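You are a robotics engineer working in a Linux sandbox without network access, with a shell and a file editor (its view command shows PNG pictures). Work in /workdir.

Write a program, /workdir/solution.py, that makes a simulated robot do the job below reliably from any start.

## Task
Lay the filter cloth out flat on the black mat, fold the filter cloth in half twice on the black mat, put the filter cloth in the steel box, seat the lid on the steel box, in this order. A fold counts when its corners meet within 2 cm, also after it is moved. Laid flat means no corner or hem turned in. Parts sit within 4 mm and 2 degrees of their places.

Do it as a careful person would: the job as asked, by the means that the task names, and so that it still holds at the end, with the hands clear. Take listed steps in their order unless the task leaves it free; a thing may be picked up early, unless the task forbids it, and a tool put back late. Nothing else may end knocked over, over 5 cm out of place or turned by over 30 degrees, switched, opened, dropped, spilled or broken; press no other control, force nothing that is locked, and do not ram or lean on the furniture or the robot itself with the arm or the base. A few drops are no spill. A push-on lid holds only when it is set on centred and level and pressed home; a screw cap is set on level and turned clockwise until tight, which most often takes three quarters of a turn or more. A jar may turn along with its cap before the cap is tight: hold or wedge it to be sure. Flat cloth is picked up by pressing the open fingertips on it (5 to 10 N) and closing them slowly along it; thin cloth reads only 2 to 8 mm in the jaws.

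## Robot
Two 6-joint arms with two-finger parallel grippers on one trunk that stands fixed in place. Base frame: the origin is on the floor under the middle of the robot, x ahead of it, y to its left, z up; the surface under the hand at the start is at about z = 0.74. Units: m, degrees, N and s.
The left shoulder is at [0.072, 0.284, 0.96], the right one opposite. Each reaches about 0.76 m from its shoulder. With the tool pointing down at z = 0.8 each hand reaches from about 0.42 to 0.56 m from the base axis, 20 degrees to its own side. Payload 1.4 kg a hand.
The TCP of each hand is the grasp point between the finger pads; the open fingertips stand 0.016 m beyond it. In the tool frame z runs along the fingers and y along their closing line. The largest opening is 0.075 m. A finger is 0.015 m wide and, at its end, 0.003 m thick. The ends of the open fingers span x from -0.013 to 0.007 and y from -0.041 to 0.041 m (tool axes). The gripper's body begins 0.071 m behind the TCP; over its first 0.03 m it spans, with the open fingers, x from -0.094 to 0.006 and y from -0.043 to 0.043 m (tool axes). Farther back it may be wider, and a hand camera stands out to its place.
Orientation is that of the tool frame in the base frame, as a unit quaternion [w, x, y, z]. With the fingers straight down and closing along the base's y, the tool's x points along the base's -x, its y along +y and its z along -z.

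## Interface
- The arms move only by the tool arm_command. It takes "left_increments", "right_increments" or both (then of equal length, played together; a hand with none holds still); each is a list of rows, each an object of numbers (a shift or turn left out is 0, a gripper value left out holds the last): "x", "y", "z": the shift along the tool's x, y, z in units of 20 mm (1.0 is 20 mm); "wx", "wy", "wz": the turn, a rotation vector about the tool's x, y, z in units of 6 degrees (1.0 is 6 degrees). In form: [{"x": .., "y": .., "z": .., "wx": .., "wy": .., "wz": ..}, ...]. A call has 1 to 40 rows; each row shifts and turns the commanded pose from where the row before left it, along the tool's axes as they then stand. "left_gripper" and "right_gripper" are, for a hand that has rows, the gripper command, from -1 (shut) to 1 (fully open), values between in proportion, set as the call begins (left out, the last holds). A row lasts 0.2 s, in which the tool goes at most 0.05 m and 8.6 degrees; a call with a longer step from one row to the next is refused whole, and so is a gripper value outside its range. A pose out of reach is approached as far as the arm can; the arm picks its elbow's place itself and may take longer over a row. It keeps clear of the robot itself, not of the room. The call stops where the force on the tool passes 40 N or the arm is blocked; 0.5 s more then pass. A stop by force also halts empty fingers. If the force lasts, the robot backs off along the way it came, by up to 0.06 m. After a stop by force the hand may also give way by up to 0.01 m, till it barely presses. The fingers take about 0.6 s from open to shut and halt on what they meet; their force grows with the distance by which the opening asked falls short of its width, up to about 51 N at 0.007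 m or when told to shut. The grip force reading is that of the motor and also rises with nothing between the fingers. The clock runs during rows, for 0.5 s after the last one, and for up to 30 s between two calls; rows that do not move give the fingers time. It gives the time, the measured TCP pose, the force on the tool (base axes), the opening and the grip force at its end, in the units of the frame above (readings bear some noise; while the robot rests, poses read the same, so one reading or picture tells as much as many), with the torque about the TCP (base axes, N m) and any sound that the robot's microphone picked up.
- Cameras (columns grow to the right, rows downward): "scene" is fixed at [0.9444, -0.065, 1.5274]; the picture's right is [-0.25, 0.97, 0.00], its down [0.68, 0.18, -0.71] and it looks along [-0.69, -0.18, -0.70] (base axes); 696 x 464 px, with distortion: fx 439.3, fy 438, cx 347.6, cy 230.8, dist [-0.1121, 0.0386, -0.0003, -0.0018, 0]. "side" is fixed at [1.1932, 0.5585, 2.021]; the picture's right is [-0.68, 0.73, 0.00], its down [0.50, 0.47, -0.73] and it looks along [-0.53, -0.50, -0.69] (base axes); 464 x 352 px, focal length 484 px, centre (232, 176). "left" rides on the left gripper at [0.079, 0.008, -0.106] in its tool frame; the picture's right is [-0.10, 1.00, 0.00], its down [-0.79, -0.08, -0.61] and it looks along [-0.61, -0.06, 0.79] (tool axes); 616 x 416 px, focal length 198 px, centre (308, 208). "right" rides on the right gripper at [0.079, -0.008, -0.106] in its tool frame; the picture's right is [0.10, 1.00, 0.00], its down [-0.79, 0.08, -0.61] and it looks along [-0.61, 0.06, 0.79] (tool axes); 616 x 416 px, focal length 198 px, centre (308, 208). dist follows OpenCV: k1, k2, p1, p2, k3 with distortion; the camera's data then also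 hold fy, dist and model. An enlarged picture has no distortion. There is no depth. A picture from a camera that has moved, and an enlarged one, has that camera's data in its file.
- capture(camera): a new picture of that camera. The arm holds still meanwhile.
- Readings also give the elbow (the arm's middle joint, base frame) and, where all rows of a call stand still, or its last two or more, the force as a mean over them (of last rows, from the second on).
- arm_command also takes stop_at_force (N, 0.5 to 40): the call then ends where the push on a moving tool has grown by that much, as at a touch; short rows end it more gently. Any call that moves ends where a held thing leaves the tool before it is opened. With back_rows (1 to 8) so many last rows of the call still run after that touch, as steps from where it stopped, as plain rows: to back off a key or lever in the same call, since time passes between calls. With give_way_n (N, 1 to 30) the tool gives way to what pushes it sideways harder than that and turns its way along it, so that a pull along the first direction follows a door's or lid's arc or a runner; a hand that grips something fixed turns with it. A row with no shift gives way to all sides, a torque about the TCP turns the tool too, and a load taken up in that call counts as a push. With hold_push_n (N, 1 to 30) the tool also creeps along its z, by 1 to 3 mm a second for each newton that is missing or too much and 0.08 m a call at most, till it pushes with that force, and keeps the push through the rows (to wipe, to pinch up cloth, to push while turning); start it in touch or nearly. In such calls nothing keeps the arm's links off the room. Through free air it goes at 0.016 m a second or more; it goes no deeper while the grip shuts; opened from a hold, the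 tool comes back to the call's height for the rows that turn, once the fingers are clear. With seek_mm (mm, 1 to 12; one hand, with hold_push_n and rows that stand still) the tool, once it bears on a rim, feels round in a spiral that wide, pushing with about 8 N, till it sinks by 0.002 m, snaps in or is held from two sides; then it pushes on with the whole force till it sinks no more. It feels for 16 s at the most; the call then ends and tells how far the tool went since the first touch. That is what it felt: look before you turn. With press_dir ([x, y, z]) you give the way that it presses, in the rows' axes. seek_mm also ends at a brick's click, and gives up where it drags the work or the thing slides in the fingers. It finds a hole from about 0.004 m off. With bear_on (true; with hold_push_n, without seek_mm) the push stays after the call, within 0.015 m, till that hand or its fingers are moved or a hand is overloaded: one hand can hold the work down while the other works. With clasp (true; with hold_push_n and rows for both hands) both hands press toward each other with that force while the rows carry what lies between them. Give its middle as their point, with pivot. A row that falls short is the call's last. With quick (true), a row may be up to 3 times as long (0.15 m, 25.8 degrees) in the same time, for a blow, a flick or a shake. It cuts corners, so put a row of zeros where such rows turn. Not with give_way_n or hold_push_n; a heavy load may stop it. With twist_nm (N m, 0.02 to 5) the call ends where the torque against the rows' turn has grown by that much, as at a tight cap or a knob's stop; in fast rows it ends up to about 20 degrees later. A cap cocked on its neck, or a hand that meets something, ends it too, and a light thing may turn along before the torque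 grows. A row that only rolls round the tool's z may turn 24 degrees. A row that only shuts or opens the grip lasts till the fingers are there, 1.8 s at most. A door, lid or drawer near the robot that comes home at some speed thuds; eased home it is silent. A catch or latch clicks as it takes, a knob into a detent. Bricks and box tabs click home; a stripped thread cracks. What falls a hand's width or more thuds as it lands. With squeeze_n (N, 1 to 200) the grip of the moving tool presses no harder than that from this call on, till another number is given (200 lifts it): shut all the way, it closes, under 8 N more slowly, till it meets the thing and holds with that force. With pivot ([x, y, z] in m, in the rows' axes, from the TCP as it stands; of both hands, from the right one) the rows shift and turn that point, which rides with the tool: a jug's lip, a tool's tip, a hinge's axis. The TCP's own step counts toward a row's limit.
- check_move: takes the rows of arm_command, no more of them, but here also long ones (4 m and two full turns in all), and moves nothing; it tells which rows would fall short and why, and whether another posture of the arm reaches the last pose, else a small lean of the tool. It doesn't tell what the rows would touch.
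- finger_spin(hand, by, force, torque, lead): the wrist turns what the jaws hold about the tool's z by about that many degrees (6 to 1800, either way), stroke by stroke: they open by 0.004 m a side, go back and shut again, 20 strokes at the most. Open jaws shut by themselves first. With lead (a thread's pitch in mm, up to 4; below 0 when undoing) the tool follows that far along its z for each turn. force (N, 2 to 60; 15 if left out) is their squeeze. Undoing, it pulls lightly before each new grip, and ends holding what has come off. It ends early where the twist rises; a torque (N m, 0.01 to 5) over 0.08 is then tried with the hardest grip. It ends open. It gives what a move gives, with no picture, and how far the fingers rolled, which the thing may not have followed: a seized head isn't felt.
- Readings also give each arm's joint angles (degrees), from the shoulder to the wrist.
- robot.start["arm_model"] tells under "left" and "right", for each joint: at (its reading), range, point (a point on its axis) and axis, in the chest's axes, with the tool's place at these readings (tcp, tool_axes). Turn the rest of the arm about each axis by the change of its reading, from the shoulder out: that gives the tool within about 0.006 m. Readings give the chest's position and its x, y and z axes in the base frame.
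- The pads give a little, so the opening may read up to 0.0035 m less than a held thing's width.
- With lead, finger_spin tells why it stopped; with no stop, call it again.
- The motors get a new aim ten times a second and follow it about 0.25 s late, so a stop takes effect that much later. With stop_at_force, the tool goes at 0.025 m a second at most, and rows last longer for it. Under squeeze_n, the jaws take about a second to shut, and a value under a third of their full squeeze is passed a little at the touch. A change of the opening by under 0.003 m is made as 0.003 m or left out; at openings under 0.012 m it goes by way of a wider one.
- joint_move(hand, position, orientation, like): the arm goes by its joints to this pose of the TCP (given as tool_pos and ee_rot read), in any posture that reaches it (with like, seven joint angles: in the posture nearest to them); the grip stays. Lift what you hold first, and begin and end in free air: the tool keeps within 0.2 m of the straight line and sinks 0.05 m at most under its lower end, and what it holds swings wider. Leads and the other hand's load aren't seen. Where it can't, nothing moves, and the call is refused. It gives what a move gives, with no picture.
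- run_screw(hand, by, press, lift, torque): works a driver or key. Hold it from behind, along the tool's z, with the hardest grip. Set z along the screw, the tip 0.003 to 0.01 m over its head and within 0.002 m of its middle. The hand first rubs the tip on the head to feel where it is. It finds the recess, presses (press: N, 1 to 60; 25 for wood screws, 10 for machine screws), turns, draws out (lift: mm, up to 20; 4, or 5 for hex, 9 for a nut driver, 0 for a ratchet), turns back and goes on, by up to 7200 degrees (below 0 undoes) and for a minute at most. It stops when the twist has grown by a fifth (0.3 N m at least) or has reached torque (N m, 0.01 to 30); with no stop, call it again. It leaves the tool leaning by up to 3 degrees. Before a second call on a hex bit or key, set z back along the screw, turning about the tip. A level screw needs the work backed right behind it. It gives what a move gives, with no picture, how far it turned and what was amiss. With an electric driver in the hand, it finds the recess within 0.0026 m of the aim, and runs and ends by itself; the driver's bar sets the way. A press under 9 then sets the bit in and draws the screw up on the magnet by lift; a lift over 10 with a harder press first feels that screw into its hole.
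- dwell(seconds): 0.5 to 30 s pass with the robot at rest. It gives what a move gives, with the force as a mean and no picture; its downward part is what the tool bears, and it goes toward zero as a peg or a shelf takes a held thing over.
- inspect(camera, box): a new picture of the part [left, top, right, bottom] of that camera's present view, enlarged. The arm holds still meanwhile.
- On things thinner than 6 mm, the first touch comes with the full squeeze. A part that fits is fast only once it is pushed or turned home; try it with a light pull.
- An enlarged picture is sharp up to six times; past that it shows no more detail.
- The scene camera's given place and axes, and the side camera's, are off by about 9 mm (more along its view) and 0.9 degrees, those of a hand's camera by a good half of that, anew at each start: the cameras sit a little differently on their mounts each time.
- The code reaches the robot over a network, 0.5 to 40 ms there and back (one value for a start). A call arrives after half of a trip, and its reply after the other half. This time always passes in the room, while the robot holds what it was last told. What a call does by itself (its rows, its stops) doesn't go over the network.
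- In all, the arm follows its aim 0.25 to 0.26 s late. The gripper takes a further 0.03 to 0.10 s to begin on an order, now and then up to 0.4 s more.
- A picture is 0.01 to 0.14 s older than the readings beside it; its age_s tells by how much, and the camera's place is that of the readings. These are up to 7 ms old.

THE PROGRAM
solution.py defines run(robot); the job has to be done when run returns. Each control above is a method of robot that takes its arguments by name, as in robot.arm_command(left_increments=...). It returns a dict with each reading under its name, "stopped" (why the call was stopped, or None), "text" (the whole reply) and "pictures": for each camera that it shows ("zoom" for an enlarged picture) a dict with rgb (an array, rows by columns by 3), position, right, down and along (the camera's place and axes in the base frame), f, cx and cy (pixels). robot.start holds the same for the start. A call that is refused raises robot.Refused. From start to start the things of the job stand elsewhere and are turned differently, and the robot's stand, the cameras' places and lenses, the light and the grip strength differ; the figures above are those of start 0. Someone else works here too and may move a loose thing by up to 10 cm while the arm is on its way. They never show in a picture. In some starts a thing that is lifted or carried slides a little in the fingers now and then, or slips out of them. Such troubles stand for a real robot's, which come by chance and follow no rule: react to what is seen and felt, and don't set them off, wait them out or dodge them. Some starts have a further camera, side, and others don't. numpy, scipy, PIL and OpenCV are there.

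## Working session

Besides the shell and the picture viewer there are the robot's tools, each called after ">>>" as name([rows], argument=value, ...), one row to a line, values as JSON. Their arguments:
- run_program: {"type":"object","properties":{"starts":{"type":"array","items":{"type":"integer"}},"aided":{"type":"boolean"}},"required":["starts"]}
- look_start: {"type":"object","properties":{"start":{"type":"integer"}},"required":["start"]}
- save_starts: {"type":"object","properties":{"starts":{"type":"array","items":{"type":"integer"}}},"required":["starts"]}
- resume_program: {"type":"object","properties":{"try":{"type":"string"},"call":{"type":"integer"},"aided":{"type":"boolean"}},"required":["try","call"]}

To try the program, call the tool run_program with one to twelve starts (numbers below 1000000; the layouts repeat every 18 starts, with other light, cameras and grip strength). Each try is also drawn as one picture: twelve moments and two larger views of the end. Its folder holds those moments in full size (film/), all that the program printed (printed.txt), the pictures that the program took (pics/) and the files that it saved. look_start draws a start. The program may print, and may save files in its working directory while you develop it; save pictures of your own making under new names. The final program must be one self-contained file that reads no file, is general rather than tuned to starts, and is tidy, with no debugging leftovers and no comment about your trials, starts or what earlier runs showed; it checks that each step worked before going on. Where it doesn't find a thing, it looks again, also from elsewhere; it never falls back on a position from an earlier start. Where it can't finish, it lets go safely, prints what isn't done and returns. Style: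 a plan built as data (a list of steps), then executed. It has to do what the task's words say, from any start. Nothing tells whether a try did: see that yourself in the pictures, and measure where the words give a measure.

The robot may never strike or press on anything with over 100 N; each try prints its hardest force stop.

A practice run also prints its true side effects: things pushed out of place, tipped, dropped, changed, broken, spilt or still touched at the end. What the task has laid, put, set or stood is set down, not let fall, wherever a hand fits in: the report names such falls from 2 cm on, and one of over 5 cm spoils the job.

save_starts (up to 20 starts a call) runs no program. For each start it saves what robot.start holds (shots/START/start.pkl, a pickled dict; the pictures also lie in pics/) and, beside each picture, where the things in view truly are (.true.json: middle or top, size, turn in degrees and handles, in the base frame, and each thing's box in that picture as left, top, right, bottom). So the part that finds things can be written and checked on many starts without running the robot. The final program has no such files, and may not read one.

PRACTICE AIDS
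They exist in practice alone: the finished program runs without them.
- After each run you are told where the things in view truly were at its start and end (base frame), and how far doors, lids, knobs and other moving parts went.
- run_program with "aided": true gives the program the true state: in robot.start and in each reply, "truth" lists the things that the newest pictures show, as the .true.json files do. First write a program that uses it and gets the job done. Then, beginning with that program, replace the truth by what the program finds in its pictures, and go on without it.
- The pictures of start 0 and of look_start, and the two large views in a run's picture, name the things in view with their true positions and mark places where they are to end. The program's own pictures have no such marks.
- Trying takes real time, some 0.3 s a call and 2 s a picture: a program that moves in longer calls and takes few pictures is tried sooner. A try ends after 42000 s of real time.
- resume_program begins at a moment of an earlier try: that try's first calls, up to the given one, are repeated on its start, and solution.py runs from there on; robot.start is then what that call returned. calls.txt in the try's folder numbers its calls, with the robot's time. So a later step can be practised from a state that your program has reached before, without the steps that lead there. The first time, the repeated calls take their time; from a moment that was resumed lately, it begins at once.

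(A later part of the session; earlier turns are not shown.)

```bash
cd /workdir; ls; wc -l src/*; cat src/i_box.py; cat dev/x27.py; cat dev/x24.py
```

```text
dev
pics
runs
shots
solution.py
src
start0
   150 src/a_geometry.py
   173 src/b_pictures.py
   167 src/c_survey.py
   378 src/d_motion.py
    53 src/e_setup.py
   188 src/f_cloth_vision.py
   173 src/f_steel_vision.py
   330 src/g_cloth_hands.py
   451 src/h_cloth_steps.py
    43 src/i_box.py
   228 src/j_lid.py
   104 src/y_job.py
    11 src/z_run.py
  2449 total


# ---------------------------------------------------------------- into the box

BOX_LIFTING = ((0.008, 0.03, 5), (0.03, 0.06, 10))
BOX_HANGING = ((0.1, 0.14, 30), (0.16, 0.235, 40), (0.16, 0.27, 20))
BOX_TRAILING = ((0.165, 0.27, 20), (0.15, 0.2, 20), (0.07, 0.135, 25), (0.02, 0.07, 36), (0, 0.025, 36))


def box_cloth(job):
    """Scoop up the four loose corners together, hang the cloth by them, and trail it along the box's diagonal."""
    rig, box, hand = job.rig, job.box, job.rig.right
    corner = job.cloth.quad(job.site.ahead)[0 if job.hem_side > 0 else 3]
    options = [scoop for scoop in scoop_options(hand, corner, 4, (0,), (0,)) if direction(scoop.facing) @ job.site.ahead > 0]
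    if not options:
        raise Failed('the folded cloth is out of reach')
    scoop = options[0]
    if not take(rig, [scoop], 0.02):
        raise Failed('the folded cloth cannot be taken')
    if not rig.line({hand: scoop.lifting(BOX_LIFTING)}, speed=0.1) or left_behind(rig, scoop, 0.19):
        lay_back(rig, [scoop])
        raise Spoilt('a layer was left behind')
    yaw = wrap(box.yaw + np.pi / 4 - heading(scoop.bisector), np.pi / 2)
    way = -direction(heading(scoop.bisector) + yaw)
    route = scoop.lifting(BOX_HANGING)
    for back, height, lean in BOX_TRAILING:
        route.append(hand.reach(at(box.middle + (0.073 - back) * way, height),
                                tipped(way, rad(lean)) @ about_z(yaw) @ scoop.axes, route[-1], np.r_[left_of(way), 0]))
    for part in (slice(0, 4), slice(4, None)):
        if not rig.line({hand: route[part]}, speed=0.14) or hand.width < HOLDING:
            raise Spoilt('the cloth was lost on the way')
        stage_fold(part.start, [scoop])
    let_go(rig, [hand], 0.022)


def boxed(job):
    """Whether the cloth shows in the box's opening, and nowhere outside it."""
    grid = Grid(job.box.middle - 0.2, job.box.middle + 0.2, 0.002)
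    beyond = job.box.outside(grid.xy)
    shown = [grid.draw(view, cloth_pixels(view) & ~view.hidden, MAT_Z + BOX_RIM) > 0.5 for view in job.views]
    inside, outside = ([(cloth & part).sum() * grid.step ** 2 for cloth in shown] for part in (beyond < 0, beyond > 0.005))
    note('boxed', np.array(inside) * 10, np.array(outside) * 10)
    return max(inside) > 0.008 and min(sorted(outside)[-2:]) < 0.0004
def tool_tips(s):
    C=corners_now(); t,A=s.hand.pose(); return (C[ORDER]-(t-[0,0,MAT_Z]))@A
def stage_left(s,off):
    C=corners_now(); note('   LEFT',f'pic{SPY[0].n} share {off:.2f} missed {bool((C[:,2]<.025).any())} tool',tool_tips(s))
def stage_fold(tag,scoops): pass
def stage_scoop(tag,scoops):
    if tag in('down','shut'): SPY[0].inspect(camera='right',box=[218,120,398,242])
def spread_now(tag,u):
    P=corners_now()[ORDER]; Q=P-P.mean(0); u=np.r_[u,0]; v=np.cross(UP,u)
    note('RESULT',tag,'out',Q@u,'lat',Q@v,'z',P[:,2],f'D {max(norm(a-b) for a in P for b in P)*1e3:.0f} xy {max(norm((a-b)[:2]) for a in P for b in P)*1e3:.0f}')
def filmed_sweep(rig,scoops):
    s=scoops[0]; h=s.hand; shares=np.linspace(0,1,V['film']+1); aims=s.sweeping(shares)
    rig.command({h:list(np.linspace(h.aim,aims[0],3)[1:])})
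    for share,aim in zip(shares[1:],aims[1:]):
        rig.command({h:list(np.linspace(h.aim,aim,3)[1:])},**rig.set_jaws({h:s.opening*(1-share)}),squeeze_n=30)
        SPY[0].inspect(camera='right',box=[218,120,398,242]); C=corners_now()[ORDER]; t,A=h.pose(); y=A[:,1]*np.sign(A[:2,1]@s.inward)
        f=[t+k*y*h.width/2-[0,0,MAT_Z] for k in(-1,1)]
        note('XX',f'w{h.width*1e3:.0f} F{h.force[2]:.0f} outer',np.array([(f[0][:2]-s.xy)@s.inward,f[0][2]]),'inner',np.array([(f[1][:2]-s.xy)@s.inward,f[1][2]]),'tips in',(C[:,:2]-s.xy)@s.inward,'z',C[:,2])
    rig.rest(.5); note('  swept',f'w{h.width*1e4:.0f}'); s.pinch=h.tip[:2]
    rig.line({h:[s.pose(0.016,s.pinch,1)]},speed=0.1)
ORDER=None
def experiment(spy,rig,resumed):
    global ORDER,sweep
    hem,ORDER=STATES[spy.n]
    job=resumed_job(spy,rig); job.hem_side=hem
    note('VARIANT',V); spread_now('F2',unit(np.array([-1.,hem])))
    SCOOP_OPENINGS[4],SCOOP_STEPS[4],SCOOP_LEADS[4]=V['op'],V['st'],V['ld']
    for k in ('margin','press','narrowest'):
        if k in V: setattr(Scoop,k,V[k])
    if V.get('film'): sweep=filmed_sweep
    try: box_cloth(job)
    except Failed as e: return note('RESULT',e)
    rig.glance(rig.right); c=corners_now().mean(0)[:2]
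    spread_now('BOX',unit(np.sign(c-job.box.middle))); rig.fixed_views([at(job.box.middle)],.12)
class Straddle(Pinch):
    aims=2
    def place(self):
        super().place(); self.lead=0.
    def amiss(self,rig): return norm(self.miss())>.005
def box_cloth(job):
    rig, box, hand = job.rig, job.box, job.rig.right
    corner = job.cloth.quad(job.site.ahead)[0 if job.hem_side > 0 else 3]
    kind=globals()[V.get('kind','Scoop')]
    for k in ('inset','press','margin'):
        if k in V: setattr(kind,k,V[k])
    options = [s for s in scoop_options(hand, corner, 4, (0,), (V.get('swing',0),), kind) if direction(s.facing) @ job.site.ahead > -.3]
    scoop = options[0]
    if not take(rig, [scoop], 0.02): raise Failed('the folded cloth cannot be taken')
    k=V.get('lean',1); L=lambda stops:[(a,b,c*k) for a,b,c in stops]
    rig.line({hand: scoop.lifting(L(BOX_LIFTING))}, speed=0.1); left_behind(rig, scoop, 0.19)
    if (corners_now()[:,2]<.02).any(): raise Failed('left behind')
    yaw = wrap(box.yaw + np.pi / 4 - heading(scoop.bisector), np.pi / 2)
    way = -direction(heading(scoop.bisector) + yaw)
    route = scoop.lifting(L(BOX_HANGING))
    for (back, height, lean),other in zip(BOX_TRAILING,V.get('leans',[None]*9)):
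        route.append(hand.reach(at(box.middle + (V.get('end',0.073) - back) * way, height),
                                tipped(way, rad(lean if other is None else other)) @ about_z(yaw) @ scoop.axes, route[-1], np.r_[left_of(way), 0]))
    for part in (slice(0, 4), slice(4, None)):
        if not rig.line({hand: route[part]}, speed=0.14) or hand.width < HOLDING:
            raise Spoilt('the cloth was lost on the way')
        if not part.start: rig.fixed_views([hand.tip-[0,0,.1]],.16)
    let_go(rig, [hand], 0.022)
def stage_left(s,off):
    n=SPY[0].n; C=corners_now(); t=s.hand.tip-[0,0,MAT_Z]; k=np.argsort(norm(C-t,axis=1))[:s.layers]
    missed=bool((C[k][:,2]<.025).any()); note('   LEFT',f'pic{n} share {off:.2f} missed {missed} tool',(C[k]-t)@s.hand.pose()[1],'z',C[k][:,2])
def stage_tip(job,corner,missing):
    n=SPY[0].n; C=corners_now(); k=norm(C[:,:2]-corner.xy,axis=1).argmin(); d=(C[k,:2]-corner.xy)@corner.inward
    note('   TIP',n-3,4,corner.xy,corner.inward,'own',int(k),f'in {d*1e3:.1f} z {C[k,2]*1e3:.1f} blunt {corner.blunt*1e3:.1f}',np.array(missing))
    LAST['C']=C
LAST={}
def stage_limpness(job):
    C=LAST['C']; return .001 if (-C[:,0]+C[:,1]).argmax()%2 else -.001
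def stage_drag():
    d=(.008,.014)[int(SPY[0].t*1000)%2]; note('   DRAG',d); return d
def stage_snap(tag,hand):
    snap(SPY[0].rig,tag.replace(' ','_'),hand.tip*[1,1,0]+[0,0,MAT_Z],.2)
def stage_stroke(s):
    SPY[0].rig.glance(s.hand); C=corners_now(); note('  snap prestroke',f'pic{SPY[0].n}',C,'at',s.xy,f'tilt {np.degrees(s.tilt):.0f}')
def experiment(spy,rig,resumed):
    global TIME_LIMIT
    TIME_LIMIT=850; learn_arms(rig)
    note('LEFT UNDONE',[s.name for s in execute(Job(rig),PLAN)])
```

```bash
cd /workdir; cat src/g_cloth_hands.py
```

```text
# ---------------------------------------------------------------- handling the cloth

CLOTH_SIDE = 0.318
LAYER = 0.002
SCOOP_OPENINGS = {1: 0.034, 2: 0.04, 4: 0.058}
SCOOP_STEPS = {1: 0.0013, 2: 0.0024, 4: 0.005}
SCOOP_LEADS = {1: 0.0, 2: 0.008, 4: 0.012}
SCOOP_DEPTH = 0.62
JAW_SPEED = 0.026
PRESS_FORCE = 2.0
HOVER = 0.09
HOLDING = 0.0011
DOUBLED = 0.00205


def side_of(hand):
    return 1 if hand.name == 'left' else -1


def upright(hand, tip, facing=None, tilt=0.0):
    """Joint angles for this place with the fingers pointing down as nearly as they can, facing so or as now."""
    way = hand.outward(tip)
    roll = np.clip(hand.q[5] if facing is None else facing - way, JOINT_LOW[5], JOINT_HIGH[5])
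    guess = np.r_[hand.joints(tip, grip_axes(way, tilt))[:5], roll]
    return hand.reach(tip, grip_axes(way + roll, tilt, way), guess, np.r_[left_of(direction(way)), 0])


def watch_pose(hand, xy):
    """A pose high by the shoulder from which the hand's camera sees this place clear of the fingers."""
    way, far = hand.outward(xy), norm(xy - hand.foot[:2])
    tilt = np.clip(np.arctan2(far - 0.13, 0.45) - rad(8), rad(12), rad(45))
    return upright(hand, at(hand.foot[:2] + 0.24 * direction(way), 0.33), way, tilt)


def park_pose(hand):
    """A pose off to the arm's own side, out of the other's way and of the cameras' view."""
    way = hand.outward((0, 0)) / 4 + side_of(hand) * rad(55)
    return upright(hand, at(hand.foot[:2] + 0.27 * direction(way), 0.3), way, rad(20))


def tipped(toward, angle):
    """The turn that tips this level direction downward."""
    return turn(np.r_[left_of(toward), 0] * angle)


class Scoop:
    """A grasp in which one finger holds the cloth down and the other sweeps a corner over the mat up against it."""

    press, aims, margin, narrowest, slide, across, thinnest = 3.0, 2, 0.006, 0.014, 0.85, 0.0, HOLDING

    def __init__(self, hand, xy, bisector, layers, swing, side, least_tilt):
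        self.hand, self.bisector, self.layers, self.least_tilt = hand, bisector, layers, least_tilt
        self.opening, self.step, self.lead = SCOOP_OPENINGS[layers], SCOOP_STEPS[layers], SCOOP_LEADS[layers]
        self.swing = swing
        self.inward = direction(heading(bisector) + self.across + swing)
        self.facing = hand.outward(xy) + wrap(heading(self.inward) + side * np.pi / 2 - hand.outward(xy))
        self.aim_at(xy)

    def aim_at(self, xy):
        """Take this as the place to be grasped, and tilt the fingers until the arm has room to spare there."""
        hand, self.xy = self.hand, xy
        for self.tilt in np.arange(self.least_tilt, rad(49), rad(2)):
            self.place()
            self.axes = grip_axes(self.facing, self.tilt)
            self.q = hand.joints(at(self.middle), self.leaning(0))
            lifted = hand.joints(at(self.pinch, 0.015), self.leaning(1))
            self.possible = hand.can_take(self.q) and joint_room(lifted) > rad(2)
            if self.possible and min(self.q[2], lifted[2]) > ELBOW_SPARE:
                break
        fingers = hand.fingers(self.q, self.opening)
        self.possible = self.possible and all(thing.gaps(fingers).min() > 0.004 for thing in hand.obstacles.values())
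        self.balls = hand.balls(self.q)
        self.cost = (self.tilt / rad(30)) ** 2 + (self.swing / rad(25)) ** 2

    def place(self):
        """Set where the open fingers come down, and where they meet."""
        heel = min(self.tilt / rad(12), 1) * 0.008 * direction(self.facing)
        self.middle = (self.xy + heel + self.inward * (self.opening / 2 - self.margin)
                       + self.opening / 2 * (self.bisector - self.inward * (self.inward @ self.bisector)))
        self.pinch = self.middle + self.opening / 2 * self.inward

    @property
    def home(self):
        """Where the shut jaws put the corner back as it lay."""
        return self.xy + SCOOP_DEPTH * self.opening * self.bisector

    def leaning(self, shut):
        """Axes that keep the outer finger on the mat and the inner one on the cloth when the jaws are so far shut."""
        return tipped(self.inward, -self.step / max((1 - shut) * self.opening, self.narrowest)) @ self.axes

    def pose(self, height, xy=None, shut=0.0):
        drop = self.step * min((1 - shut) * self.opening / self.narrowest, 1)
        tip = at(self.middle if xy is None else xy, height + 0.005 * np.sin(self.tilt) + drop / 2)
        return self.hand.reach(tip, self.leaning(shut), self.q, self.axes[:, 1])

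    def sighted(self, view, within):
        """Where a view from close by shows the place to be taken; None if it is not there."""
        outline = cloth_outline([view])
        if not len(outline.points):
            return None
        corners = [corner.handle for corner in outline.corners if corner.inward @ self.bisector > 0.3]
        places = sorted(corners, key=lambda xy: norm(xy - self.xy)) + [outline.points[outline.nearest(self.xy)]]
        return next((xy for xy in places if norm(xy - self.xy) < within), None)

    def aimed(self, view, within):
        xy = self.sighted(view, within)
        if xy is not None:
            self.aim_at(xy)
        return xy is not None

    def miss(self):
        return self.hand.tip[:2] - self.middle

    def amiss(self, rig):
        return not -0.007 < self.miss() @ self.inward < 0.004 or norm(self.miss()) > 0.008

    def sweeping(self, shares):
        """Joint aims with which the sticking joints slide the fingers to their meeting place, as the jaws shut so far."""
        hand, start = self.hand, self.hand.tip[:2]
        path = np.array([self.pose(-0.003, start + shut * (self.pinch - start), shut) for shut in shares])
        moves, usual = path[-1] - path[0], stiction(hand.q)
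        ways = np.where(np.abs(moves) > rad(0.5), np.sign(moves), np.sign(hand.aim - hand.q))
        pull = hand.bearing(np.r_[self.inward, 0])
        pull = pull * self.lead / norm(hand.pose(hand.q + pull)[0] - hand.tip)
        hand.goal, hand.load = path[-1], hand.load + pull
        return list(path + hand.load + ways * usual * np.where(ways * hand.load < 0, self.slide, 1))

    def lifting(self, stops):
        """Joint angles for stops that are so far inward of the pinch, so high, and point so far toward the cloth."""
        route = [self.hand.q]
        for inward, height, lean in stops:
            route.append(self.hand.reach(at(self.pinch + inward * self.bisector, height),
                                         tipped(self.bisector, -rad(lean)) @ self.axes, route[-1], self.axes[:, 0]))
        return route[1:]

    def hem(self, toward):
        """The heading of the corner's hem that runs more nearly that way."""
        angle = wrap(heading(toward) - heading(self.bisector))
        return heading(toward) - angle + np.copysign(np.pi / 4, angle)

    def carrying(self, hem, yaw, over, bend):
        """Axes that keep a line of this heading level, the cloth yawed, turned over about it and bent at the tips."""
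        body = left_of(direction(hem)) * np.sign(left_of(direction(hem)) @ self.bisector)
        return about_z(yaw) @ tipped(body, over) @ tipped(self.inward, bend - np.pi / 2) @ self.axes


class TipScoop(Scoop):
    """A scoop of a square corner whose tip is turned in."""

    def sighted(self, view, within):
        outline = cloth_outline([view])
        corner = outline.square_corner(outline.nearest(self.xy)) if len(outline.points) > 200 else None
        if corner and corner.doubt < 20 and norm(corner.handle - self.xy) < within:
            return corner.handle
        return super().sighted(view, within)


class EdgeScoop(Scoop):
    """A scoop of a place on the cloth's edge, the bisector standing square to it."""

    def sighted(self, view, within):
        outline = cloth_outline([view])
        xy = outline.crossing(self.xy, self.bisector) if len(outline.points) else None
        return xy if xy is not None and norm(xy - self.xy) < within else None


class Pinch(Scoop):
    """A grasp in which both fingers press on the cloth, either side of the bisector, and gather it up."""

    press, aims, across, inset = 7.0, 1, np.pi / 2, 0.05

    def place(self):
        self.middle = self.pinch = self.xy + self.inset * self.bisector
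        self.step = 0.0


class LinePinch(Pinch, EdgeScoop):
    """A pinch at the end of a printed line."""

    aims, inset = 4, 0.018

    def amiss(self, rig):
        """Whether the fingertips, where they have come down, are off the edge or off the line between them."""
        across, tip = left_of(self.bisector), self.hand.tip
        line = printed_line([rig.glance(self.hand)], tip[:2], self.bisector, (0.0, 0.02), tip[2] - MAT_Z, 0.009)
        note('   line', self.hand.name[0], None if line is None else np.array([(line - self.xy) @ across, (tip[:2] - line) @ across]))
        if line is not None:
            self.xy = self.xy + ((line - self.xy) @ across) * across
            self.place()
        return not -0.007 < self.miss() @ self.bisector < 0.004 or abs(self.miss() @ across) > 0.0015


class Stroke(Scoop):
    """A press on the top layer, from which the fingertips draw it along the bisector."""

    press, aims = 2.0, 1

    def place(self):
        self.middle = self.pinch = self.xy
        self.opening, self.step, self.lead = 0.018, 0.0, 0.0

    def draw(self, rig, length):
        """Aim farther and farther along, until the fingertips have slid so far; then lift them."""
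        hand, start, ahead = self.hand, self.hand.tip[:2], length
        while (left := length - (hand.tip[:2] - start) @ self.bisector) > 0.0015 and ahead < length + 0.03:
            self.pinch, ahead = start + ahead * self.bisector, ahead + max(0.6 * left, 0.002)
            rig.command({hand: list(np.linspace(hand.aim, self.sweeping([0, 1])[-1], 4)[1:])})
            note('   drawn', np.array([(hand.tip[:2] - start) @ self.bisector, (hand.tip[:2] - start) @ left_of(self.bisector), hand.tip[2] - MAT_Z]))
        rig.line({hand: [self.pose(0.04, hand.tip[:2])]}, speed=0.08)


def scoop_options(hand, corner, layers=1, tilts=(0,), swings=(0, 15, -15, 30, -30), kind=Scoop):
    """The scoops of this corner that the hand can make, the easiest first."""
    options = [kind(hand, corner.xy, corner.inward, layers, rad(swing), side, rad(tilt))
               for swing in swings for side in (1, -1) for tilt in tilts]
    return sorted((scoop for scoop in options if scoop.possible), key=lambda scoop: scoop.cost)


def touch_down(rig, scoops):
    """Set the open fingertips on their places, again where they miss."""
    rig.line({s.hand: [s.pose(0.024)] for s in scoops}, rows=3)
    astray, leads = scoops, dict.fromkeys(scoops, 0.0)
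    for left in reversed(range(scoops[0].aims)):
        rig.line({s.hand: [s.pose(0.009, s.middle + leads[s])] for s in astray}, rows=2)
        rig.line({s.hand: [s.pose(-0.003, s.middle + leads[s])] for s in astray}, speed=0.02,
                 loads={s.hand: s.hand.bearing(-s.press * UP) for s in astray})
        note(' miss', *[np.array([s.miss() @ s.bisector, s.miss() @ left_of(s.bisector)]) for s in astray])
        astray = [s for s in astray if s.amiss(rig)]
        if not left or not astray:
            break
        leads = {s: leads[s] - 0.7 * s.miss() for s in astray}
        rig.line({s.hand: [s.pose(0.02, s.middle + leads[s])] for s in astray}, rows=2)


def sweep(rig, scoops):
    """Shut the jaws slowly while each hand follows the place where its fingers are to meet."""
    closed = JAW_SPEED * ROW_TIME * np.arange(max(s.opening for s in scoops) / JAW_SPEED / ROW_TIME + 2)
    aims = {s.hand: s.sweeping(np.minimum(closed / s.opening, 1)) for s in scoops}
    rig.command({hand: list(np.linspace(hand.aim, path[0], 3)[1:]) for hand, path in aims.items()})
    stage_scoop('ready', scoops)
    rig.command({hand: path[1:] for hand, path in aims.items()}, **rig.set_jaws(dict.fromkeys(aims, 0.0)), squeeze_n=30)
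    if max(hand.width for hand in aims) > 0.006:
        rig.rest(0.5)
    note('  swept', *[f'w{s.hand.width * 1e4:.0f} lag {(s.pinch - s.hand.tip[:2]) @ s.inward * 1e3:.0f} z{(s.hand.tip[2] - MAT_Z) * 1e3:.1f}' for s in scoops])
    stage_scoop('shut', scoops)
    for scoop in scoops:
        scoop.pinch = scoop.hand.tip[:2]
    rig.line({s.hand: [s.pose(0.016, s.pinch, 1)] for s in scoops}, speed=0.1)


def take(rig, scoops, within=0.025):
    """Look closely, set the open fingers down and sweep the cloth up; whether all hands hold it."""
    idle = {hand: park_pose(hand) for hand in rig.hands if all(s.hand is not hand for s in scoops) and hand.opening}
    for tried, steeper in enumerate((1.0, 1.4, 0.5)):
        if not rig.travel({s.hand: s.pose(HOVER) for s in scoops} | idle, openings={s.hand: s.opening for s in scoops}):
            return False
        idle = {}
        for scoop in scoops:
            scoop.step *= steeper
            if not scoop.aimed(rig.look(scoop.hand.name), within + 0.01 * tried):
                note('aim failed')
                return False
        touch_down(rig, scoops)
        note(*[f'press {s.hand.name[0]} {(s.xy * 1e3).round()} in {np.degrees(heading(s.inward)):.0f} face {np.degrees(s.facing):.0f} tilt {np.degrees(s.tilt):.0f} z{(s.hand.tip[2] - MAT_Z) * 1e3:.0f} off {s.miss() @ s.bisector * 1e3:.0f},{s.miss() @ left_of(s.bisector) * 1e3:.0f} F{s.hand.force[2]:.0f} step {s.step * 1e3:.1f} |' for s in scoops])
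        stage_scoop('down', scoops)
        sweep(rig, scoops)
        stage_scoop('held', scoops)
        scoops = [s for s in scoops if s.hand.width < s.thinnest]
        if not scoops:
            return True
        rig.line({s.hand: [s.pose(0.008, s.home, 1)] for s in scoops}, speed=0.05)
        let_go(rig, [scoop.hand for scoop in scoops])
    return False


def left_behind(rig, scoop, beyond):
    """Whether a layer sticks out so far beyond the outer finger, now that the hand has lifted the corner."""
    view, (tip, axes) = rig.glance(scoop.hand), scoop.hand.pose()
    outer = -axes[:, 1] * np.sign(scoop.axes[:2, 1] @ scoop.inward)
    edge = largest_patch(cloth_pixels(view))[0][:, ::-1]
    stage_left(scoop, ((view.rays(edge) - unit(tip - view.place)) @ outer).max(initial=0))
    return ((view.rays(edge) - unit(tip - view.place)) @ outer > beyond).sum() > 5


def lay_back(rig, scoops):
    """Put scooped corners back where they lay."""
    rig.line({s.hand: [s.pose(0.035, s.pinch, 1), s.pose(0.01, s.home, 1)] for s in scoops}, speed=0.1)
    let_go(rig, [scoop.hand for scoop in scoops])


def let_go(rig, hands, opening=0.018):
    """Open the fingers a little and draw them back off the cloth."""
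    rig.grip(dict.fromkeys(hands, opening), rows=2)
    routes = {}
    for hand in hands:
        tip, axes = hand.pose()
        routes[hand] = [hand.reach(tip - back * axes[:, 2] + up * UP, axes, hand.q)
                        for back, up in ((0.024, 0.006), (0.04, 0.03))]
    rig.line(routes, speed=0.12)


def pinch_anywhere(rig, outline):
    """Pinch the cloth up where it is deepest and a hand gets at it; that hand, or None."""
    depth = cv2.distanceTransform(np.uint8(outline.mask), cv2.DIST_L2, 3)[::12, ::12]
    cells = np.argwhere(depth > 8)
    for xy in TABLE_GRID.place(12 * cells[np.argsort(-depth[tuple(cells.T)])])[:80]:
        hand = min(rig.hands, key=lambda hand: norm(xy - hand.foot[:2]))
        low, high = (upright(hand, at(xy, height), hand.outward(xy)) for height in (0.002, 0.12))
        clear = all(thing.gaps(hand.fingers(low, 0.04)).min() > 0.006 for thing in rig.obstacles.values())
        if clear and not rig.obstacles['lid'].outside(xy) < 0 and norm(hand.pose(low)[0] - at(xy)) < 0.006:
            rig.travel({hand: high, rig.other(hand): park_pose(rig.other(hand))}, openings={hand: 0.04})
            rig.line({hand: [upright(hand, at(xy, 0.03))]}, speed=0.12)
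            rig.line({hand: [low]}, speed=0.03, loads={hand: hand.bearing(-PRESS_FORCE * UP, low)})
            rig.grip({hand: 0.0}, rows=9, squeeze_n=30)
            rig.line({hand: [high]}, speed=0.12)
            return hand if hand.width > HOLDING else None
    return None


def put_down(rig):
    """Lower whatever the hands still hold to just over the mat, and let it go."""
    for hand in rig.hands:
        if hand.opening == 0 and hand.width > HOLDING and hand.tip[2] > MAT_Z + 0.04:
            side = side_of(hand)
            place = np.clip(hand.tip[:2] * [1, side], [-0.12, 0.08], [0.05, 0.14]) * [1, side]
            rig.line({hand: [upright(hand, at(place, 0.015))]}, speed=0.15)
        if hand.opening == 0:
            let_go(rig, [hand], 0.03)
```

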